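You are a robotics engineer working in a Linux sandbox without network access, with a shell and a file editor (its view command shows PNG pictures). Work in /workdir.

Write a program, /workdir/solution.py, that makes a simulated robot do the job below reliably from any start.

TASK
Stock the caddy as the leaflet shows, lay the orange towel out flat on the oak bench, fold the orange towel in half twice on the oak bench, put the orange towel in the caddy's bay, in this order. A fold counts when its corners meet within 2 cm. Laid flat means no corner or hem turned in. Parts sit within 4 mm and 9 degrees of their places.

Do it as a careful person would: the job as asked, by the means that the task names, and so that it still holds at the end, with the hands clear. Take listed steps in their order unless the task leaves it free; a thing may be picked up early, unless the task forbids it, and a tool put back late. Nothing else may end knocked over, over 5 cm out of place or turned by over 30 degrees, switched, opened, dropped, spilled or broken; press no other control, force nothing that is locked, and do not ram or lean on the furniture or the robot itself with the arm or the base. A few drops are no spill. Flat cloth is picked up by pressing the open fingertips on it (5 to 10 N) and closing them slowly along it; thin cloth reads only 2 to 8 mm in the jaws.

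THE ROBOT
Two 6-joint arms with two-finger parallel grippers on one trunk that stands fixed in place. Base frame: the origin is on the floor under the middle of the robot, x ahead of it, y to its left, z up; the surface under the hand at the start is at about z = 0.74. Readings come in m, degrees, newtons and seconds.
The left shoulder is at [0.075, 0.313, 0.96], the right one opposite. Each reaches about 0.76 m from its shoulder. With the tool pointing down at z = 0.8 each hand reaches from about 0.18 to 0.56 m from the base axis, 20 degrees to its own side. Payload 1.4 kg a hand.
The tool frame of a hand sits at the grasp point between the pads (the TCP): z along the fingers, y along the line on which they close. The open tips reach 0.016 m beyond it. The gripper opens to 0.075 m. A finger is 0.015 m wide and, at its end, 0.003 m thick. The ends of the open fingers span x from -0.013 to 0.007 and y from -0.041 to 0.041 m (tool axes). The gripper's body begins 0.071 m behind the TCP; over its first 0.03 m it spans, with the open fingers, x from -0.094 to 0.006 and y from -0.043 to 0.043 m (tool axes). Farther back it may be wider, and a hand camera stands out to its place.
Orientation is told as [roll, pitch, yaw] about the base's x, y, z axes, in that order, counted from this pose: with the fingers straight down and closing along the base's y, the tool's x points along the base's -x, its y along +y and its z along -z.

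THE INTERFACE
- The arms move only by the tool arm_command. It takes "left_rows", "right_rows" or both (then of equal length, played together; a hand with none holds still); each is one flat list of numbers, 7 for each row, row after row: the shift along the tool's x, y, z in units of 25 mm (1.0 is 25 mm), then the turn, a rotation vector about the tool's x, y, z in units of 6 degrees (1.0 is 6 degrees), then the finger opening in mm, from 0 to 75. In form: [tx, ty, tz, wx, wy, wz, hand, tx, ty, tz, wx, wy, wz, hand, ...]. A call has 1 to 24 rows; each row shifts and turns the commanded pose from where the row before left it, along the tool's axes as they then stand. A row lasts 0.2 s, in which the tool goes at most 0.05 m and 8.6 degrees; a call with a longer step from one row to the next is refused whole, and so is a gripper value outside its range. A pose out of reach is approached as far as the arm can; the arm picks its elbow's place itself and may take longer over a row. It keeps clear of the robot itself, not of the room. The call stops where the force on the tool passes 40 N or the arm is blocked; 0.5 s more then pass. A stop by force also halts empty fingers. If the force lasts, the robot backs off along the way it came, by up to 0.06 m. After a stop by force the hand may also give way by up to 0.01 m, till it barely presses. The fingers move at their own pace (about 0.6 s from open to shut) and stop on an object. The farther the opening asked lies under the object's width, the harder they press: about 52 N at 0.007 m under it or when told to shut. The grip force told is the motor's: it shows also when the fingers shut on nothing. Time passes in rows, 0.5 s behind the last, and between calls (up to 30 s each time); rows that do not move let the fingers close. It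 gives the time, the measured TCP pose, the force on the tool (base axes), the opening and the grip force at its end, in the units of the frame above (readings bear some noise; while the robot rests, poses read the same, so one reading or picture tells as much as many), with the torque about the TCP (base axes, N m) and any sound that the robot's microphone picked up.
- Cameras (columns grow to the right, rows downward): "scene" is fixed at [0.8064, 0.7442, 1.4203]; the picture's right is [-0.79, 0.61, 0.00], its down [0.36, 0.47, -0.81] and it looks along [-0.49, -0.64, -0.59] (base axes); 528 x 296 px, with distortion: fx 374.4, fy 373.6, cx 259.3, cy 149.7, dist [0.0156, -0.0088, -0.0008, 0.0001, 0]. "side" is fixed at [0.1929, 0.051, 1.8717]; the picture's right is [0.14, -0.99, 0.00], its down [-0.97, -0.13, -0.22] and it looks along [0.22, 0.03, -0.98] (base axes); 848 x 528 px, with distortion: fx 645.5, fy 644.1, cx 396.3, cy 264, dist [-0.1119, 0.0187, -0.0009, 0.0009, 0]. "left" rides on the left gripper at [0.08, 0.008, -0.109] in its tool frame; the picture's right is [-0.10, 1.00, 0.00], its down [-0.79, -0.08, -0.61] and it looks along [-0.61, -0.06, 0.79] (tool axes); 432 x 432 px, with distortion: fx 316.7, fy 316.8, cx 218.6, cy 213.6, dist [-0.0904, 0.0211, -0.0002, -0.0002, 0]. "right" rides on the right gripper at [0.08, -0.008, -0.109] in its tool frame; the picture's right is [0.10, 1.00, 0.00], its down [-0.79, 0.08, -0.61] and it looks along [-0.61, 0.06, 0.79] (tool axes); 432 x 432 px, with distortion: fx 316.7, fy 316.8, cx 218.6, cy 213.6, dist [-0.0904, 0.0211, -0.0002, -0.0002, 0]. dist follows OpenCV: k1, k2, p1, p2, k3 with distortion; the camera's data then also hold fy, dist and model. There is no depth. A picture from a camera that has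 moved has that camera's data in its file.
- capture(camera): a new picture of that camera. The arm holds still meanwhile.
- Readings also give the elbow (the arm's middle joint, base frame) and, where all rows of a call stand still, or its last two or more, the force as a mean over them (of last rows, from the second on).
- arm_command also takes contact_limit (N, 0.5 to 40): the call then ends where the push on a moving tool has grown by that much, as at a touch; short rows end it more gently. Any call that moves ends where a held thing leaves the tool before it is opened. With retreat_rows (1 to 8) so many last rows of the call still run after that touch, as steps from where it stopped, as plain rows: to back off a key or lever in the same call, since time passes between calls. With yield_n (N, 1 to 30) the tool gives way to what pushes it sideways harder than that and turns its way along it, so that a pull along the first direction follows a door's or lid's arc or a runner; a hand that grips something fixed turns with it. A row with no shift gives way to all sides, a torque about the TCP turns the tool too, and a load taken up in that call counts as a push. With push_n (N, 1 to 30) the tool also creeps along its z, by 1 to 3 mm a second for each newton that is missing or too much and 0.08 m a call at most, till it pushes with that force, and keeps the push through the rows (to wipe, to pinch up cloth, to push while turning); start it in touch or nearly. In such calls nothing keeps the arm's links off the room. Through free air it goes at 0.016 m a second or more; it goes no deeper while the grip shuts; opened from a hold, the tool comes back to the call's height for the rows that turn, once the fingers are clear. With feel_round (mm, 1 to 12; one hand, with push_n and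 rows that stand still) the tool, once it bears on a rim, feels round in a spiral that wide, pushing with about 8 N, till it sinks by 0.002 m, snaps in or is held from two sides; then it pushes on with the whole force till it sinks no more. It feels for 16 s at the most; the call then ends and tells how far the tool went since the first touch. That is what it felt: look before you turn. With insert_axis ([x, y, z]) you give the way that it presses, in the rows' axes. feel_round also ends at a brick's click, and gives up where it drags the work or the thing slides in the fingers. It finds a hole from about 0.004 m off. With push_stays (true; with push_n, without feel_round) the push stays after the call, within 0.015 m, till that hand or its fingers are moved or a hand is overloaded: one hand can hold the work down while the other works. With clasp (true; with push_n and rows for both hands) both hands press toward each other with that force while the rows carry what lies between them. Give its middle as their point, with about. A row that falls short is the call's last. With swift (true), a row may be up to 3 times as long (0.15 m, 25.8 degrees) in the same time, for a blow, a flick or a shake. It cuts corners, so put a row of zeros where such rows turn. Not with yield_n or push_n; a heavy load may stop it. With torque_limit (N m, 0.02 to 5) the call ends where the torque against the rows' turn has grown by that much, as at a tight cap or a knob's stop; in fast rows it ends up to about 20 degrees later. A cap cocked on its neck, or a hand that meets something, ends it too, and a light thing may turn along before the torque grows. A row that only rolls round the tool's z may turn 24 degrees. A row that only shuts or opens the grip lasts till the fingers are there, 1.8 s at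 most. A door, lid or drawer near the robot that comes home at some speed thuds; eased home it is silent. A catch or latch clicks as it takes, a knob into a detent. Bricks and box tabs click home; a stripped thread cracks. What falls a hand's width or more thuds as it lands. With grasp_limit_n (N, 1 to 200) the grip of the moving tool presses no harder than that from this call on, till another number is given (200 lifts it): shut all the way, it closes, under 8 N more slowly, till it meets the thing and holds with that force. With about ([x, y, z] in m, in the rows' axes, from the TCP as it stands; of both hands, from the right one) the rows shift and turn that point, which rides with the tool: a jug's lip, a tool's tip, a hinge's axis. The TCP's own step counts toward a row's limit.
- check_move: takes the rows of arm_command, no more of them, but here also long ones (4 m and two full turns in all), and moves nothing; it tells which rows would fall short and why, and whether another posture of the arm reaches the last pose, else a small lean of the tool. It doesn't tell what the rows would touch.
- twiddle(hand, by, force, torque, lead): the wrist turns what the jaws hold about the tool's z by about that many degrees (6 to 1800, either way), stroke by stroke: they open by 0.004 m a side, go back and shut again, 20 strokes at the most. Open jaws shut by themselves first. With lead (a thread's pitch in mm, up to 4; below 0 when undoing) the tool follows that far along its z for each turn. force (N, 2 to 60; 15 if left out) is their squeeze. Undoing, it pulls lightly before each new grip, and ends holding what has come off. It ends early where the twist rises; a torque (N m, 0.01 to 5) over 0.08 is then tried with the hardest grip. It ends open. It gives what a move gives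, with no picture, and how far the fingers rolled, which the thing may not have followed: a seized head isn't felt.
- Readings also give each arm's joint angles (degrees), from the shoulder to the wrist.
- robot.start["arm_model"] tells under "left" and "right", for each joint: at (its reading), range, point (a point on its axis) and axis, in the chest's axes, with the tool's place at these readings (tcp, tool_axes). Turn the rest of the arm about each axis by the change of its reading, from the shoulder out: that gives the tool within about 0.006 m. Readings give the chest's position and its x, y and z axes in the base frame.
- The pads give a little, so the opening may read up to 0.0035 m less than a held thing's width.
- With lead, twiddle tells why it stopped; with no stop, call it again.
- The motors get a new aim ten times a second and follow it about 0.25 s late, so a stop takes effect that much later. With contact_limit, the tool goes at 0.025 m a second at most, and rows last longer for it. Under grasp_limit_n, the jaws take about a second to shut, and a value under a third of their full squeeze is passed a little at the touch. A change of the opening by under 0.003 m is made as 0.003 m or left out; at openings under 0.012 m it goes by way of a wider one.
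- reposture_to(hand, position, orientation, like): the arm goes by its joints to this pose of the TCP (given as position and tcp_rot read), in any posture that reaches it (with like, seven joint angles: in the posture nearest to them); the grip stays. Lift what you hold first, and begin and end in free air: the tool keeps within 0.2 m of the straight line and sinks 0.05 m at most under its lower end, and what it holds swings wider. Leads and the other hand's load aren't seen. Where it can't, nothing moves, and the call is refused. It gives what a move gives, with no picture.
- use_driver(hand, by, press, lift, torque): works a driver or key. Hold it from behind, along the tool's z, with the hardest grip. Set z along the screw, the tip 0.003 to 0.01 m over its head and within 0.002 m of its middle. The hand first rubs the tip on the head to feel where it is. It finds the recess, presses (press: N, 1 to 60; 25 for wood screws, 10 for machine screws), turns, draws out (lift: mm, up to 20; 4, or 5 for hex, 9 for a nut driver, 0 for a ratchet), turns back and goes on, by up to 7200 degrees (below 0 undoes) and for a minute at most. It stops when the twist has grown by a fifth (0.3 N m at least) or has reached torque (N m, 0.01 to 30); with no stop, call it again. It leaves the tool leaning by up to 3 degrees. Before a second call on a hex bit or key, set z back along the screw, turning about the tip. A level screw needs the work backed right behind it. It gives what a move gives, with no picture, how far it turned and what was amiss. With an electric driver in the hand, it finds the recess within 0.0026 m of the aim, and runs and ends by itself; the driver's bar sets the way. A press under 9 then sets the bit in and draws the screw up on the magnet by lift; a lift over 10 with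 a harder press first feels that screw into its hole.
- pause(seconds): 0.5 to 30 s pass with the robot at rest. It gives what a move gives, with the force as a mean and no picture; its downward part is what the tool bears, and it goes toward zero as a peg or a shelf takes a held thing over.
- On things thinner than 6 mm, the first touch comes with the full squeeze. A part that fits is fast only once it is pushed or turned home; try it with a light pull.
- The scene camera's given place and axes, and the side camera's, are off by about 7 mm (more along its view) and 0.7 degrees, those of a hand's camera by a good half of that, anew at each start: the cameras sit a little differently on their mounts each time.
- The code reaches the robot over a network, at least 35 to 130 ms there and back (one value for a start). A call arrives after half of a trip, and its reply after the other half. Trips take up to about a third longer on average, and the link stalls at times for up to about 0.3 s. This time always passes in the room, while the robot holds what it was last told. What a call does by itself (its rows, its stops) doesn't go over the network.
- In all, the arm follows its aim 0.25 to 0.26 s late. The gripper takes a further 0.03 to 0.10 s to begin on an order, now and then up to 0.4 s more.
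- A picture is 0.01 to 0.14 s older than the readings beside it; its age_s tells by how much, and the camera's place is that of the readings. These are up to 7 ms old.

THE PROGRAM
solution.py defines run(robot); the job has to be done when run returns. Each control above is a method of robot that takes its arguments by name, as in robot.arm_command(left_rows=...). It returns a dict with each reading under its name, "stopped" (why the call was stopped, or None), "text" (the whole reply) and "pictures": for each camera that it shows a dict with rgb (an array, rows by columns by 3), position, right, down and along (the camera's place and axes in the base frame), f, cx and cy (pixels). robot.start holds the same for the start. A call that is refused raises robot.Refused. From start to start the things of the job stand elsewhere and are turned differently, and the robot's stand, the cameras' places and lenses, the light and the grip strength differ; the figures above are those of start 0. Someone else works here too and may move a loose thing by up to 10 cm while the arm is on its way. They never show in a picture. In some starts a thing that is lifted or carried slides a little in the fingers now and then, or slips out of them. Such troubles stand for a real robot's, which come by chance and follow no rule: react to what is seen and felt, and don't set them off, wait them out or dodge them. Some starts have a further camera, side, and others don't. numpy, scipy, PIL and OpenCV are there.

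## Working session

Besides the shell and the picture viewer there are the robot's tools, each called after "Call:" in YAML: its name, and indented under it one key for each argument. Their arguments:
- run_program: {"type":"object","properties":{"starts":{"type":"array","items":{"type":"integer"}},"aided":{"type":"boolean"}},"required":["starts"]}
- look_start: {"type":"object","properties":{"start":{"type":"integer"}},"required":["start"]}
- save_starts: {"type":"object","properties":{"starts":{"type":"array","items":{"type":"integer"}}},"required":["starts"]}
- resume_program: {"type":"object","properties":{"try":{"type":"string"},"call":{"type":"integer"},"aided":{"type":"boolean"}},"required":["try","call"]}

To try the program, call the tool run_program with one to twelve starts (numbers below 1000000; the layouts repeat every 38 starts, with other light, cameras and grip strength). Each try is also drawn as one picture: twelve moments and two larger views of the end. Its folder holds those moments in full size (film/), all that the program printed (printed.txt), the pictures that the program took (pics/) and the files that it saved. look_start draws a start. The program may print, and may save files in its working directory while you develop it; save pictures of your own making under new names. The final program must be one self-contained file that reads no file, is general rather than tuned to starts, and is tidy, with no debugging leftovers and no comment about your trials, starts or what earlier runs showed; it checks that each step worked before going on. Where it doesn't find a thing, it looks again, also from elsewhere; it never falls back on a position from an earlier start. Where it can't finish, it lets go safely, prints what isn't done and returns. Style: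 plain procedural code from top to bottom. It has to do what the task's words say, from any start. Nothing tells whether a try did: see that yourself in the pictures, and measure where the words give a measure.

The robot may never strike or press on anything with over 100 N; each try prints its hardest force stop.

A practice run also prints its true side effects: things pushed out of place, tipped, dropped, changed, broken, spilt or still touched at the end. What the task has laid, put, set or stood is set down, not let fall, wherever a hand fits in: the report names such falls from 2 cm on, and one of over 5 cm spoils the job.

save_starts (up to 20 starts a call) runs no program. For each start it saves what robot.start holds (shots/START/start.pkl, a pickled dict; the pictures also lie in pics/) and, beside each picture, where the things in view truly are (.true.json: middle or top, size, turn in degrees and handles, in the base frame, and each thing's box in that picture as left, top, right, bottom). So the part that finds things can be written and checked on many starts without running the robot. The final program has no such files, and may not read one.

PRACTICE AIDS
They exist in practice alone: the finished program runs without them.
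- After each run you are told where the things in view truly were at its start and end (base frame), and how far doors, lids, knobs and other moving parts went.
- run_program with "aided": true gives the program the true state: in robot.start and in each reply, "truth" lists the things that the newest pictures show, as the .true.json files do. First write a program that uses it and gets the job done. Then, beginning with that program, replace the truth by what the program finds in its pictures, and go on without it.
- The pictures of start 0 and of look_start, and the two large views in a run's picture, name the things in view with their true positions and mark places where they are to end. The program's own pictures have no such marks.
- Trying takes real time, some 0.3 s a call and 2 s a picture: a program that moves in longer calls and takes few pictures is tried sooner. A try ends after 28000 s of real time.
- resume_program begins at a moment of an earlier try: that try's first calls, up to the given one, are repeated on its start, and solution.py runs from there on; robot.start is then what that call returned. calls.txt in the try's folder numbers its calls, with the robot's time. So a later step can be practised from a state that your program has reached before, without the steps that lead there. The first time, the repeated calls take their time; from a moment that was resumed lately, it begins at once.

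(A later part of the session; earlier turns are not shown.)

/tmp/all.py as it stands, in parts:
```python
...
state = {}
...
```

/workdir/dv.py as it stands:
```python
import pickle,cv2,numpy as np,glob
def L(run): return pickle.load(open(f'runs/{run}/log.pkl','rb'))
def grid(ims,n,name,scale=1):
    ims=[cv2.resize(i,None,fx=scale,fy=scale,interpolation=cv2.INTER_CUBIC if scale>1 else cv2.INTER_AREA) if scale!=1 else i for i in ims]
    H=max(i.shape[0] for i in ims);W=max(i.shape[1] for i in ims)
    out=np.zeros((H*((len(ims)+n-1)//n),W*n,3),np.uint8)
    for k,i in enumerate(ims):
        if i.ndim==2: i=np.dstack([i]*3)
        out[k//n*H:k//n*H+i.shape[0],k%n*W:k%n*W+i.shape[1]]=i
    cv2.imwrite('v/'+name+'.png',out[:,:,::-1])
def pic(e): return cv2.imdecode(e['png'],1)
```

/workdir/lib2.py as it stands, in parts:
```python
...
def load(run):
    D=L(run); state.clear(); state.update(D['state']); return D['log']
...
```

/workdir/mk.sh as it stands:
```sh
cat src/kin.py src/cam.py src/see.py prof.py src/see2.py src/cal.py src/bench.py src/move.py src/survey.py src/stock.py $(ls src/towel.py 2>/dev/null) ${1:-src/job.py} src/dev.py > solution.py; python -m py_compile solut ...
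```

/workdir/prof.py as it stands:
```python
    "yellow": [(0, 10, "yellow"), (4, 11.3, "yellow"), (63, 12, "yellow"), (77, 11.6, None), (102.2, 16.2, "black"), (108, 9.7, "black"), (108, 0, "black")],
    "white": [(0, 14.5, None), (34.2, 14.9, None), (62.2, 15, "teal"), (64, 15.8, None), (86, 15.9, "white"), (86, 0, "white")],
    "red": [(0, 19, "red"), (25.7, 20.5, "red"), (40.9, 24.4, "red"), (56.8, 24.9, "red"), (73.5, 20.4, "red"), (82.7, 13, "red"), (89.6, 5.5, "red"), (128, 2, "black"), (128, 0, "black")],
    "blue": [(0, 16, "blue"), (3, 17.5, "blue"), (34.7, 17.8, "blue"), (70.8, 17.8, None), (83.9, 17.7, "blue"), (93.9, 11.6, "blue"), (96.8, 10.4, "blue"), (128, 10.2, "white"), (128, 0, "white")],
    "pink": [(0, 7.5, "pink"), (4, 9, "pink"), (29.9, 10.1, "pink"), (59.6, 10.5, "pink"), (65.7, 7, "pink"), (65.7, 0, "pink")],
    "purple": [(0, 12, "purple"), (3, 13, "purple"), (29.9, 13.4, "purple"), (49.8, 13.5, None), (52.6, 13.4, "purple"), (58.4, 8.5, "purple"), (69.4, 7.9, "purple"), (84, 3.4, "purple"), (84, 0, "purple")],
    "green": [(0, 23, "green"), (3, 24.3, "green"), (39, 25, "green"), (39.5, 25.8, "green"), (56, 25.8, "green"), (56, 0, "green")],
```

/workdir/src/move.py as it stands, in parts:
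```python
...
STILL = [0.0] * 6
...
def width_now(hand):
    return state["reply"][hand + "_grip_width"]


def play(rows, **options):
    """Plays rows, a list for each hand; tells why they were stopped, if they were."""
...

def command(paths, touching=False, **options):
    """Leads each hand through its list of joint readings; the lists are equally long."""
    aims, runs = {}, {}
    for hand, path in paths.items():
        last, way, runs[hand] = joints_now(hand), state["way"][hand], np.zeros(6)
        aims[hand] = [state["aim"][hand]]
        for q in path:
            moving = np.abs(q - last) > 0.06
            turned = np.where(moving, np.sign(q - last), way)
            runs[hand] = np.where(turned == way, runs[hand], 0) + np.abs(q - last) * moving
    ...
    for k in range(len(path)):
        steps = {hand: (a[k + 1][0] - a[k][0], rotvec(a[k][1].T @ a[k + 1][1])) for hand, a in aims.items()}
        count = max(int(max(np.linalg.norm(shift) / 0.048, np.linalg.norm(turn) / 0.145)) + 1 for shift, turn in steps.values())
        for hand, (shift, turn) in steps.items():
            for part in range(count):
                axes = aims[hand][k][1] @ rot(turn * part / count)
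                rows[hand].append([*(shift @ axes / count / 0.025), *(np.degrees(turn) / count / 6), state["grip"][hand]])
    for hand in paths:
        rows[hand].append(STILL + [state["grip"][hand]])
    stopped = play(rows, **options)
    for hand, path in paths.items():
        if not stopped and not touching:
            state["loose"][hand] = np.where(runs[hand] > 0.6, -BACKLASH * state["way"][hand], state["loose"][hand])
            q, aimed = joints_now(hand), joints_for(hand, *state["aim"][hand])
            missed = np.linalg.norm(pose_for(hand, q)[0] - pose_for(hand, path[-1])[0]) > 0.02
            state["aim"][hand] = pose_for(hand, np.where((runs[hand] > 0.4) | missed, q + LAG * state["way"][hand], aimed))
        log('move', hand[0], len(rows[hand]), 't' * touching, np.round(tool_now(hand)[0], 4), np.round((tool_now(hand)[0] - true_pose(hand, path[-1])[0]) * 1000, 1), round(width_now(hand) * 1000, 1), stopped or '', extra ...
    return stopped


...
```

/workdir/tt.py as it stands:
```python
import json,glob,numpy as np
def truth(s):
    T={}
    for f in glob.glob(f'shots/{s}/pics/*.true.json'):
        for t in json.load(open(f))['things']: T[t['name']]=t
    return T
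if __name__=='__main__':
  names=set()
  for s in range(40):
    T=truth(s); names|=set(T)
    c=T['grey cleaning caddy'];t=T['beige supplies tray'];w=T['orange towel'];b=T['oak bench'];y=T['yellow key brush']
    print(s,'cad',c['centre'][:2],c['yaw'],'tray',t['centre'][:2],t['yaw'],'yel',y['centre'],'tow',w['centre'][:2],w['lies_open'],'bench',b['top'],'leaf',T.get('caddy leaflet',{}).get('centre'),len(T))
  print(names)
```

```bash
cd /workdir; grep -n -E "^11(5[6-9]|6[0-9]|7[0-9]) #" runs/033_start43/log.txt | cut -c1-220; ls runs/033_start43 | head -20; grep -n -E " 11(6[0-9])\.[0-9]" runs/033_start43/calls.txt | cut -c1-200 | head; sed -n 1,175p src/cal.py | grep -n "def "
```

```text
997:1156 #131 closed left [ 0.4 -0.6  2.4 -0.2  0.9  3.4] [2.5, 0.8, 8.5] 0.0 
998:1156 #131 closed right [ 7.6  0.3 -0.4 -3.  -0.5 -1.8] [3.5, -0.9, 8.6] 0.0 
999:1158 #131 move l 5  [0.5633 0.2404 0.7721] [ 1.1 -0.8  2.5] 0.0 stopped in row 4 (right hand): the held thing left the tool; the commanded pose is now the measured one 
1000:1158 #131 move r 5  [0.5829 0.0288 0.7757] [ 6.7 -0.5  6.8] 0.0 stopped in row 4 (right hand): the held thing left the tool; the commanded pose is now the measured one 
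1001:1158 #131 PINCH FAILED [0.0, 0.0]
1002:1159 #131 move l 3 t [0.5755 0.2394 0.7769] [-0.1 -0.6  1.8] 36.0  
1003:1159 #131 move r 3 t [0.5972 0.0287 0.7818] [ 2.  -0.   3.1] 36.0  
1004:1160 #131 move l 2 t [0.5767 0.2391 0.7785] [-1.2 -0.8 -1.6] 36.0  
1005:1160 #131 move r 2 t [0.5978 0.0276 0.783 ] [ 0.3 -1.2 -0.7] 36.0  
1006:1162 #131 move l 7  [0.5685 0.2377 0.8143] [ -8.2  -1.4 -14.2] 36.0  
1007:1162 #131 move r 7  [0.5985 0.0247 0.8255] [ 0.7 -2.9 -7.5] 36.0  
1008:1162 #131 travel r 0.03 0.0 [0.019 0.075]
1009:1167 #131 move r 19  [ 0.2882 -0.3899  0.9716] [-1.8  0.1  1.6] 36.0  
1010:1167 #131 travel l 0.03 0.0 [0.012 0.102]
1011:1171 #131 move l 20  [0.2792 0.1473 0.9758] [-7.1  4.6 -4.5] 74.9  
1012:1171 #131 MOVED orange towel [0.426, 0.115, 0.743] [0.439, 0.114, 0.743] None
1013:1171 #132 travel l 0.0 0.023 [0.094 0.159]
1014:1174 #132 move l 7  [0.4064 0.1792 0.9804] [ 5.6 -3.5  6.4] 74.9  
1015:1174 #133 travel l 0.0 0.022 [0.165 0.075]
1016:1176 #133 move l 8  [0.2935 0.3898 0.9716] [ 3.5 -0.2  1.6] 74.9  
1017:1176 #133 travel r 0.0 0.031 [0.073 0.144]
1018:1179 #133 move r 14  [0.3206 0.0354 0.9629] [ 0.2  3.6 -1.5] 74.9  
1019:1179 #134 travel r 0.0 0.043 [0.142 0.131]
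calls.txt
film
film.png
fold1.pkl
fold2.pkl
laid.pkl
log.pkl
log.txt
pics
printed.txt
room.pkl
solution.py
stocked.pkl
776:776 1160.8 s arm_command
777:777 1162.8 s arm_command
778:778 1167.3 s arm_command
17:def base_error(hand, pitch, swing, roll):
23:def true_pose(hand, q, unknowns=None):
35:def read_joints(hand, p, R):
45:def mount_of(hand, unknowns=None):
51:def camera_pose(hand, q, unknowns=None):
57:def finger_points(opening):
65:def place_view(view):
80:def hand_view(hand, picture, opening):
90:def find_fingertips(views):
114:def arm_constraints(hand, unknowns):
127:def calibrate(rounds=4):
139:        def add(columns, J, errors):
```

```bash
cd /workdir; sed -n 1,110p src/cal.py; cat t19.py | head -30; cat t49.py | head -40
```

```text
# ---------------------------------------------------------------- calibration
# The readings come from the motors. Each arm has nineteen unknowns, fitted to all that the cameras saw:
# six joint offsets and a twist of the hand (degrees), shifts of the hand and of the whole arm (mm),
# and the turn (degrees) and shift (mm) of its camera on the mount.

UNKNOWN_SIZES = np.array([0.11, 0.11, 0.08, 2.9, 1.8, 2.4, 0.9, 0.6, 0.5, 0.9, 0.7, 0.9, 0.7, 0.3, 0.3, 0.3, 2.5, 2.6, 4.2])
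UNKNOWNS = len(UNKNOWN_SIZES)
USUAL_POSTURE = np.array([0.0, 25.0, 80.0, 75.0, 90.0, 0.0])
VIEW_NOISE = np.array([0.0008] * 3 + [math.radians(0.12)] * 3)
FINGERTIP = np.array([0.0063, 0.0397, 0.016])
state = {}


@functools.lru_cache(8)
def base_error(hand, pitch, swing, roll):
    """The shift and tilt of the whole arm by which the readings are about right in the usual posture, despite the wrist's offsets."""
    usual = pose_for(hand, USUAL_POSTURE + [0, 0, 0, pitch, swing, roll])[0] - pose_for(hand, USUAL_POSTURE)[0]
    return np.array([0.0035, 0.00135 * swing, -0.0013]) - usual, rot(np.radians([0.044 * pitch * np.sign(ARM_BASE[hand][1]), -0.86, 0]))


def true_pose(hand, q, unknowns=None):
    """Where the tool truly is at these joint readings."""
    u = state["unknowns"][hand] if unknowns is None else unknowns
    upper, fore, wrist = np.sin(np.radians([q[1], q[1] + q[2] - FOREARM_BEND, q[1] + q[2] + q[3]]))
    sag = [0.0032 * q[0] - 0.226 * u[4] + 0.031 * u[5], 0.93 + 0.29 * upper - 0.4 * fore, 0.5 * fore - 0.375, 0.4 + 0.55 * wrist, 0.0071 * (90 - q[4]), 0]
    p, R = pose_for(hand, q + sag + u[:6])
    R = R @ rot(UP * math.radians(u[6]))
    shift, tilt = base_error(hand, *u[3:6])
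    p = p + shift + (R @ (u[7:10] + [-0.8, 0, -1.24]) + u[10:13] - 1.6 * heading(q[0])) / 1000.0
    return ARM_BASE[hand] + tilt @ (p - ARM_BASE[hand]), tilt @ R


def read_joints(hand, p, R):
    """The joint readings at which the tool truly stands at p, R."""
    aim, axes = p, R
    for _ in range(4):
        q = joints_for(hand, aim, axes)
        (got, got_axes), (plain, plain_axes) = true_pose(hand, q), pose_for(hand, q)
        aim, axes = p + plain - got, plain_axes @ got_axes.T @ R
    return joints_for(hand, aim, axes)


def mount_of(hand, unknowns=None):
    u = state["unknowns"][hand] if unknowns is None else unknowns
    place, axes = state["mount"][hand]
    return place + axes @ u[16:] / 1000.0, axes @ rot(np.radians(u[13:16]))


def camera_pose(hand, q, unknowns=None):
    p, R = true_pose(hand, q, unknowns)
    place, axes = mount_of(hand, unknowns)
    return p + R @ place, R @ axes


def finger_points(opening):
    """Corners of the two fingers and of the bar behind them, in tool axes."""
    blade = np.array([[0.008, 0, 0.016], [0.008, 0.003, 0.016], [-0.008, 0, 0.016], [-0.014, 0, 0.011], [-0.09, 0, -0.04],
                      [-0.09, 0.012, -0.045], [-0.044, 0.028, -0.042], [0.002, 0.009, -0.042], [0.002, 0, -0.042], [-0.09, 0.02, -0.07], [-0.02, 0.028, -0.07]])
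    bar = np.array([[x, y, z] for x in (-0.09, -0.016) for y in (-0.06, 0.06) for z in (-0.05, -0.075)])
    return [(blade + [0, opening / 2, 0]) * [1, side, 1] for side in (-1, 1)] + [bar]


def place_view(view):
    """Gives a hand camera's view its true place, and marks what the gripper leaves clear."""
    hand = view["hand"]
    view["t"], view["R"] = camera_pose(hand, view["joints"])
    view["tool"] = true_pose(hand, view["joints"])
    clear = np.zeros(view["rgb"].shape[:2], np.uint8)
    clear[3:-3, 3:-3] = 1
    for part in finger_points(view["opening"]):
        pixels = project(view, view["tool"][0] + part @ view["tool"][1].T)
        hull = cv2.convexHull(pixels[pixels[:, 0] > -9000].astype(np.int32))
        cv2.fillConvexPoly(clear, hull, 0)
        cv2.polylines(clear, [hull], True, 0, 5 if hand in state["tips"] else 30)
    view["clear"] = clear.astype(np.float32)


def hand_view(hand, picture, opening):
    view = view_of(picture)
    place, axes = state["mount"][hand]
    R = view["R"] @ axes.T
    view.update(hand=hand, joints=joints_for(hand, view["t"] - R @ place, R), opening=opening)
    balance(view, state["gains"][hand])
    place_view(view)
    return view


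def find_fingertips(views):
    """Rays to the two open fingertips, in camera axes. The fingers are what stays dark in all the views."""
    hand = views[0]["hand"]
    bright = np.max([v["colour"].max(2) / np.percentile(v["colour"].max(2), 93) for v in views], axis=0)
    camera = dict(views[0], t=state["mount"][hand][0], R=state["mount"][hand][1])
    tips = []
    for side in (-1, 1):
        u, v = np.round(project(camera, FINGERTIP * [1, side, 1])).astype(int)
        window = cv2.resize(bright[v - 36:v + 50, u - 40:u + 40], None, fx=4, fy=4, interpolation=cv2.INTER_CUBIC)
        level = (np.percentile(window[-40:], 15) + np.median(window[:80])) / 2
        labels = ndimage.label(window < level)[0]
        bottom = labels[-1][labels[-1] > 0]
        if not len(bottom):
            return None
        rows, columns = np.nonzero(labels == np.bincount(bottom).argmax())
        near = rows < rows.min() + 12
        if rows.min() == 0 or not 12 < np.ptp(columns[near]) < 48:
            return None
        tips.append([u - 40 + (columns[near].mean() + 0.5) / 4 - 0.5, v - 36 + rows.min() / 4 - 0.5])
    found = rays(camera, tips)
    span = np.linalg.norm(FINGERTIP - camera["t"]) * (found[1] - found[0])
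exec(open('lib2.py').read())
import tt,sys,os,time
def scene(s):
    D=load('012_start1'); T=tt.truth(s); th={}
    state['unknowns']={h:np.zeros(19) for h in OTHER}; state['stocked']=[]
    for n in SUPPLIES: th[n]=standing(n,np.array(T[NM[n]]['centre'])-UP*HEIGHTS[n]/2)
    c=T[NM['caddy']]; th['caddy']=dict(name='caddy',at=np.array([*c['centre'][:2],CADDY_TOP]),axes=rot(UP*np.radians(c['yaw'])))
    c=T[NM['tray']]; th['tray']=dict(name='tray',at=np.array([*c['centre'][:2],BENCH_Z]),axes=rot(UP*np.radians(c['yaw'])))
    c=T[NM['towel']]; th['towel']=dict(name='towel',at=np.array([c['centre'][0]+.011,c['centre'][1]-.008,BENCH_Z]),axes=rot(UP*.238),half=np.array([.108,.113]),top=.795)
    if os.path.exists(f'runs/012_start{s}') and s!=10: th['leaflet']=L(f'012_start{s}')['state']['things']['leaflet']
    elif 'caddy leaflet' in T:
        c=T['caddy leaflet']; A=rot(UP*np.radians(c['yaw']+90)); th['leaflet']=dict(name='leaflet',at=np.array([*c['centre'][:2],BENCH_Z])-0.0965*A[:,0],axes=A)
    state['things']=th; state['front']=T['oak bench']['top'][0]-0.39
if __name__=='__main__':
  for s in map(int,sys.argv[1:]):
    scene(s); o=[]; t0=time.time()
    for n in SUPPLIES:
        at,hole=state['things'][n]['at'],hole_of(n)-0.022*UP; best=(-99,0,0,0)
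        for place in handover_spots(n)[:3]:
            a=plan_grip('left',n,at,place); b=plan_grip('right',n,place,hole)
            if min(a[0],b[0])>best[0]: best=(min(a[0],b[0]),a[0],b[0],math.degrees(math.asin(-b[1][0][1][2,0])))
            if best[0]>4: break
        o.append('%s %.0f/%.0f@%.0f'%(n[:2],*best[1:])); state['stocked'].append(n); place_stocked()
    print(s,'L' if 'leaflet' in state['things'] else '-',' '.join(o),'%.0fs'%(time.time()-t0),flush=True)
import re,sys,glob,numpy as np
# pinch table
for f in sorted(glob.glob(f'runs/{sys.argv[1]}*/log.txt')):
    L=open(f).read().split('\n'); P={}
    num=lambda s:[float(x) for x in re.findall(r'-?\d+\.?\d*(?:e-?\d+)?',s)]
    for i,l in enumerate(L):
        w=l.split()
        if len(w)>3 and w[2]=='pressed': P[w[3]]=num(l.split(w[3])[1])[:9]; 
        if len(w)>3 and w[2]=='closed':
            c=num(l.split(w[3],1)[1])[:10]; p=P[w[3]]
            nxt=next((m for m in L[i:i+6] if f' move {w[3][0]} ' in m),''); wd=re.search(r'\] (\d+\.\d)',nxt)
            print(f[5:8],f.split('start')[1][:2],w[0],w[1],w[3][0],'z%5.1f F%4.1f'%(p[2],p[8]),'-> z%5.1f F%4.1f'%(c[2],c[8]),'w%4.1f'%(c[9]*1000),wd and wd.group(1),end=' |' if w[3]=='left' and 'closed right' in L[i+1] else '\n')
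```

```bash
cd /workdir; sed -n 776,786p runs/033_start43/calls.txt; ls runs/033_start43/pics | tail -5; ls runs/033_start43/pics | wc -l; python - <<'E'
import glob,json
ages=[]
for f in sorted(glob.glob('runs/033_start*/pics/*.json')):
    if 'true' in f: continue
    d=json.load(open(f)); ages.append((d.get('age_s'),f))
print(len(ages)); print(sorted([a for a in ages if a[0] is not None])[-5:])
if ages: print(json.load(open(ages[-1][1])))
E
```

```text
776 1160.8 s arm_command
777 1162.8 s arm_command
778 1167.3 s arm_command
779 1171.9 s arm_command
780 1172.0 s capture
781 1174.0 s arm_command
782 1174.0 s capture
783 1176.2 s arm_command
784 1179.7 s arm_command
785 1179.7 s capture
786 1181.3 s arm_command
991_right.png
996_right.json
996_right.png
997_scene.json
997_scene.png
412
895
[(0.103, 'runs/033_start48/pics/571_scene.json'), (0.103, 'runs/033_start48/pics/994_scene.json'), (0.104, 'runs/033_start43/pics/789_side.json'), (0.104, 'runs/033_start48/pics/698_side.json'), (0.106, 'runs/033_start43/pics/945_scene.json')]
{'position': [0.5385, 1.0852, 1.6744], 'right': [-0.9984, 0.0567, 0.0], 'down': [0.0359, 0.6322, -0.774], 'along': [-0.0439, -0.7727, -0.6332], 'f': 399.7, 'cx': 259.3, 'cy': 149.7, 'fy': 398.9, 'dist': [0.0156, -0.0088, -0.0008, 0.0001, 0], 'model': 'radial', 'age_s': 0.038}
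```

```bash
cd /workdir; cat runs/033_start43/pics/780_left.json; echo; python - <<'E'
from lib2 import *
import json,glob
Lg=load('033_start43')
for k in (125,131,135):
    e=Lg[k]; print(k,e['hand'],e['joints'].round(1),e['t'].round(3),e['R'][:,2].round(3))
fs=sorted(glob.glob('runs/033_start43/pics/*_left.json'),key=lambda f:int(f.split('/')[-1].split('_')[0]))
for f in fs:
    n=int(f.split('/')[-1].split('_')[0])
    if 700<n<800: d=json.load(open(f)); print(n,d['position'],d['along'],d['age_s'])
t=json.load(open('runs/033_start43/pics/780_left.true.json')) if os.path.exists('runs/033_start43/pics/780_left.true.json') else None
for k in (125,131,135):
    print(k,[(t['name'][:12],t.get('box')) for t in Lg[k]['truth'] if 'towel' in t['name'] or 'tray' in t['name']])
E
```

```text
{"position": [0.2089, 0.1698, 1.0849], "right": [0.3756, 0.9256, 0.0481], "down": [0.7125, -0.3216, 0.6237], "along": [0.5927, -0.1999, -0.7802], "f": 316.7, "cx": 218.6, "cy": 213.6, "fy": 316.8, "dist": [-0.0904, 0.0211, -0.0002, -0.0002, 0], "model": "radial", "age_s": 0.038}
125 left [-33.5   9.5  94.9  75.3  92.9 -17.1] [0.206 0.164 1.075] [ 0.646 -0.217 -0.732]
131 left [-32.    6.4  98.9  73.6  92.9 -16.1] [0.2   0.176 1.071] [ 0.655 -0.217 -0.724]
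135 left [-29.3  16.4  86.7  77.4  91.1 -14.5] [0.242 0.165 1.076] [ 0.63  -0.213 -0.747]
705 [0.2099, -0.0603, 0.8482] [0.5024, 0.5781, -0.643] 0.043
723 [0.2081, 0.1737, 1.0838] [0.5758, -0.2174, -0.7882] 0.045
725 [0.3226, 0.2231, 1.0782] [0.5808, -0.3133, -0.7513] 0.014
759 [0.4485, 0.2711, 0.8537] [0.6765, -0.2585, -0.6896] 0.037
780 [0.2089, 0.1698, 1.0849] [0.5927, -0.1999, -0.7802] 0.038
782 [0.3207, 0.2241, 1.0762] [0.575, -0.3114, -0.7566] 0.04
125 [('orange towel', None), ('beige suppli', None)]
131 [('orange towel', None), ('beige suppli', None)]
135 [('orange towel', None), ('beige suppli', None)]
```

```bash
cd /workdir; python - <<'E'
from lib2 import *
ims=[cv2.imread(f'runs/033_start43/pics/{n}_left.png')[...,::-1] for n in (723,780)]
Lg=load('033_start43')
ims.append(pic(Lg[131]))
cv2.imwrite('v/a.png',np.hstack(ims)[...,::-1])
E
```

```text
(no output)
```

View /workdir/v/a.png

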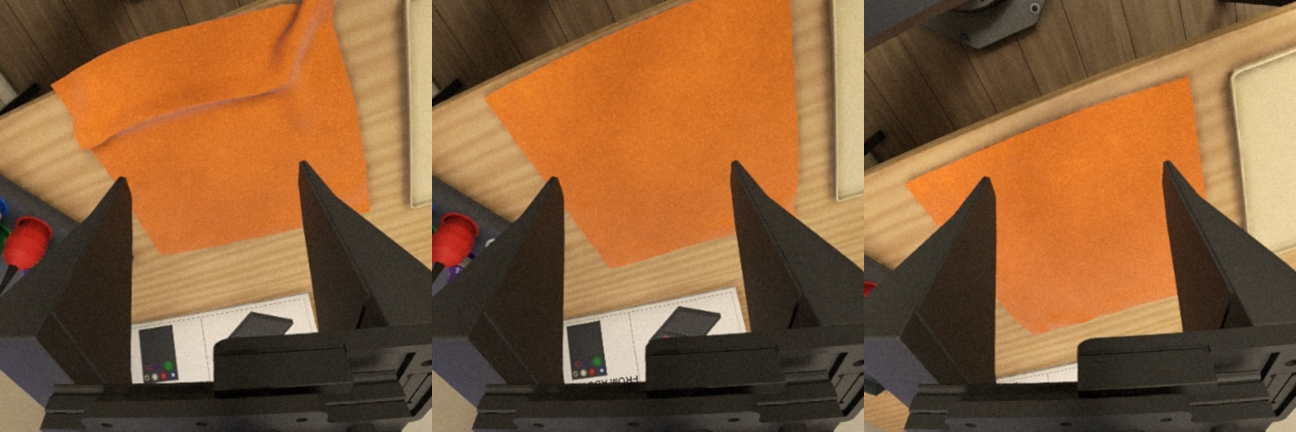

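```bash
cd /workdir; grep -n "def pic" -A3 dv.py; python - <<'E'
from lib2 import *
import glob
Lg=load('033_start43')
fs=[f for f in glob.glob('runs/033_start43/pics/*.png') if 740<int(f.split('/')[-1].split('_')[0])<815 and ('left' in f or 'right' in f)]
P={f.split('/')[-1]:cv2.imread(f)[...,::-1].astype(float) for f in fs}
for k in range(128,138):
    im=pic(Lg[k]).astype(float); d={n:np.abs(p-im).mean() for n,p in P.items()}; n=min(d,key=d.get); print(k,Lg[k]['hand'],Lg[k]['t'].round(3),n,round(d[n],1))
print(sorted(P))
E
```

```text
11:def pic(e): return cv2.imdecode(e['png'],1)
128 right [0.262 0.031 1.043] 787_right.png 0.0
129 left [0.553 0.351 0.826] 759_left.png 21.1
130 right [ 0.485 -0.068  0.805] 760_right.png 36.0
131 left [0.2   0.176 1.071] 780_left.png 27.2
132 left [0.328 0.223 1.071] 782_left.png 18.2
133 right [ 0.251 -0.032  1.065] 785_right.png 7.4
134 right [ 0.286 -0.034  1.032] 787_right.png 14.6
135 left [0.242 0.165 1.076] 780_left.png 12.1
136 left [0.359 0.223 1.069] 782_left.png 16.8
137 right [ 0.28  -0.034  1.068] 785_right.png 8.1
['759_left.png', '760_right.png', '780_left.png', '782_left.png', '785_right.png', '787_right.png']
```

```bash
cd /workdir; python - <<'E'
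from lib2 import *
import glob,json
Lg=load('033_start43')
fs=[f for f in glob.glob('runs/033_start43/pics/*_left.png') if 770<int(f.split('/')[-1].split('_')[0])<900]
P={f:cv2.imread(f)[...,::-1].astype(float) for f in fs}
for k in (125,131,135):
    im=pic(Lg[k]).astype(float); d={n:np.abs(p-im).mean() for n,p in P.items()}; n=min(d,key=d.get); j=json.load(open(n[:-4]+'.json')); print(k,n,round(d[n],1),j['position'],j['along'],j['age_s'],Lg[k]['t'].round(3),Lg[k]['R'][:,2].round(3))
E
```

```text
125 runs/033_start43/pics/780_left.png 0.0 [0.2089, 0.1698, 1.0849] [0.5927, -0.1999, -0.7802] 0.038 [0.206 0.164 1.075] [ 0.646 -0.217 -0.732]
131 runs/033_start43/pics/831_left.png 0.0 [0.2025, 0.1821, 1.081] [0.6019, -0.2012, -0.7729] 0.026 [0.2   0.176 1.071] [ 0.655 -0.217 -0.724]
135 runs/033_start43/pics/843_left.png 0.0 [0.2444, 0.1703, 1.0859] [0.5743, -0.199, -0.7941] 0.036 [0.242 0.165 1.076] [ 0.63  -0.213 -0.747]
```

```bash
cd /workdir; cp -r src src_033; grep -n -E "^(BAY|CADDY|RINGS|TRAY_FLOOR)" -A1 src/*.py prof.py | cut -c1-260; python - <<'E'
import re
s=open('src/move.py').read()
s=s.replace('''def command(paths, touching=False, **options):
    """Leads each hand through its list of joint readings; the lists are equally long."""''','''def command(paths, touching=False, opening=None):
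    """Leads each hand through its list of joint readings; the lists are equally long. The fingers go evenly to the opening, if one is given."""''')
s=s.replace('''        rows[hand].append(STILL + [state["grip"][hand]])
    stopped = play(rows, **options)
''','''        rows[hand].append(STILL + [state["grip"][hand]])
        if opening:
            rows[hand] = [row[:6] + [1000 * width] for row, width in zip(rows[hand], np.linspace(width_now(hand), opening, len(rows[hand])))]
            state["grip"][hand] = 1000 * opening
    stopped = play(rows)
''')
open('src/move.py','w').write(s)
E
grep -n "slide(\|command(" src/*.py | grep -E "=" | grep -v "def " | cut -c1-170
```

```text
src/see2.py:5:RINGS = {"blue": (-0.08903, 0.13433, 0.02159), "red": (-0.02562, 0.13414, 0.02349), "white": (0.03659, 0.1340, 0.01863),
src/see2.py-6-         "yellow": (0.09148, 0.13382, 0.01566), "green": (-0.06487, 0.07756, 0.02861), "purple": (0.00948, 0.07754, 0.01694),
--
src/see2.py:9:CADDY_TOP, CADDY_FLOOR, TRAY_FLOOR = 0.768, 0.746, 0.744
src/see2.py:10:CADDY_HALF, BAY_MIDDLE, BAY_HALF = np.array([0.12, 0.164]), np.array([0.0, -0.058, 0.0]), np.array([0.117, 0.1025])
src/see2.py-11-
src/dev.py:34:    state['reply'] = state['robot'].arm_command(left_rows=STILL + [state['grip']['left']])
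src/devmore.py:12:        r=note(S.robot.arm_command(**{h+'_rows':rows_for(h,P[i:i+24],S.grip[h])}))
src/devmore.py:40:        r=note(S.robot.arm_command(**{h+'_rows':rows[h][i:i+24*7] for h in K},**kw))
src/devmotion.py:53:        r = note(S.robot.arm_command(**{h + "_rows": rows_for(h, P[h][i:i + 24], S.grip[h]) for h in T}, **kw))
src/devmotion.py:58:    r = note(S.robot.arm_command(**{hand + "_rows": [float(v) for v in rows]}, **kw)); S.grip[hand]=rows[-1]
src/move.py:35:        state["reply"] = state["robot"].arm_command(**flat, **options)
```

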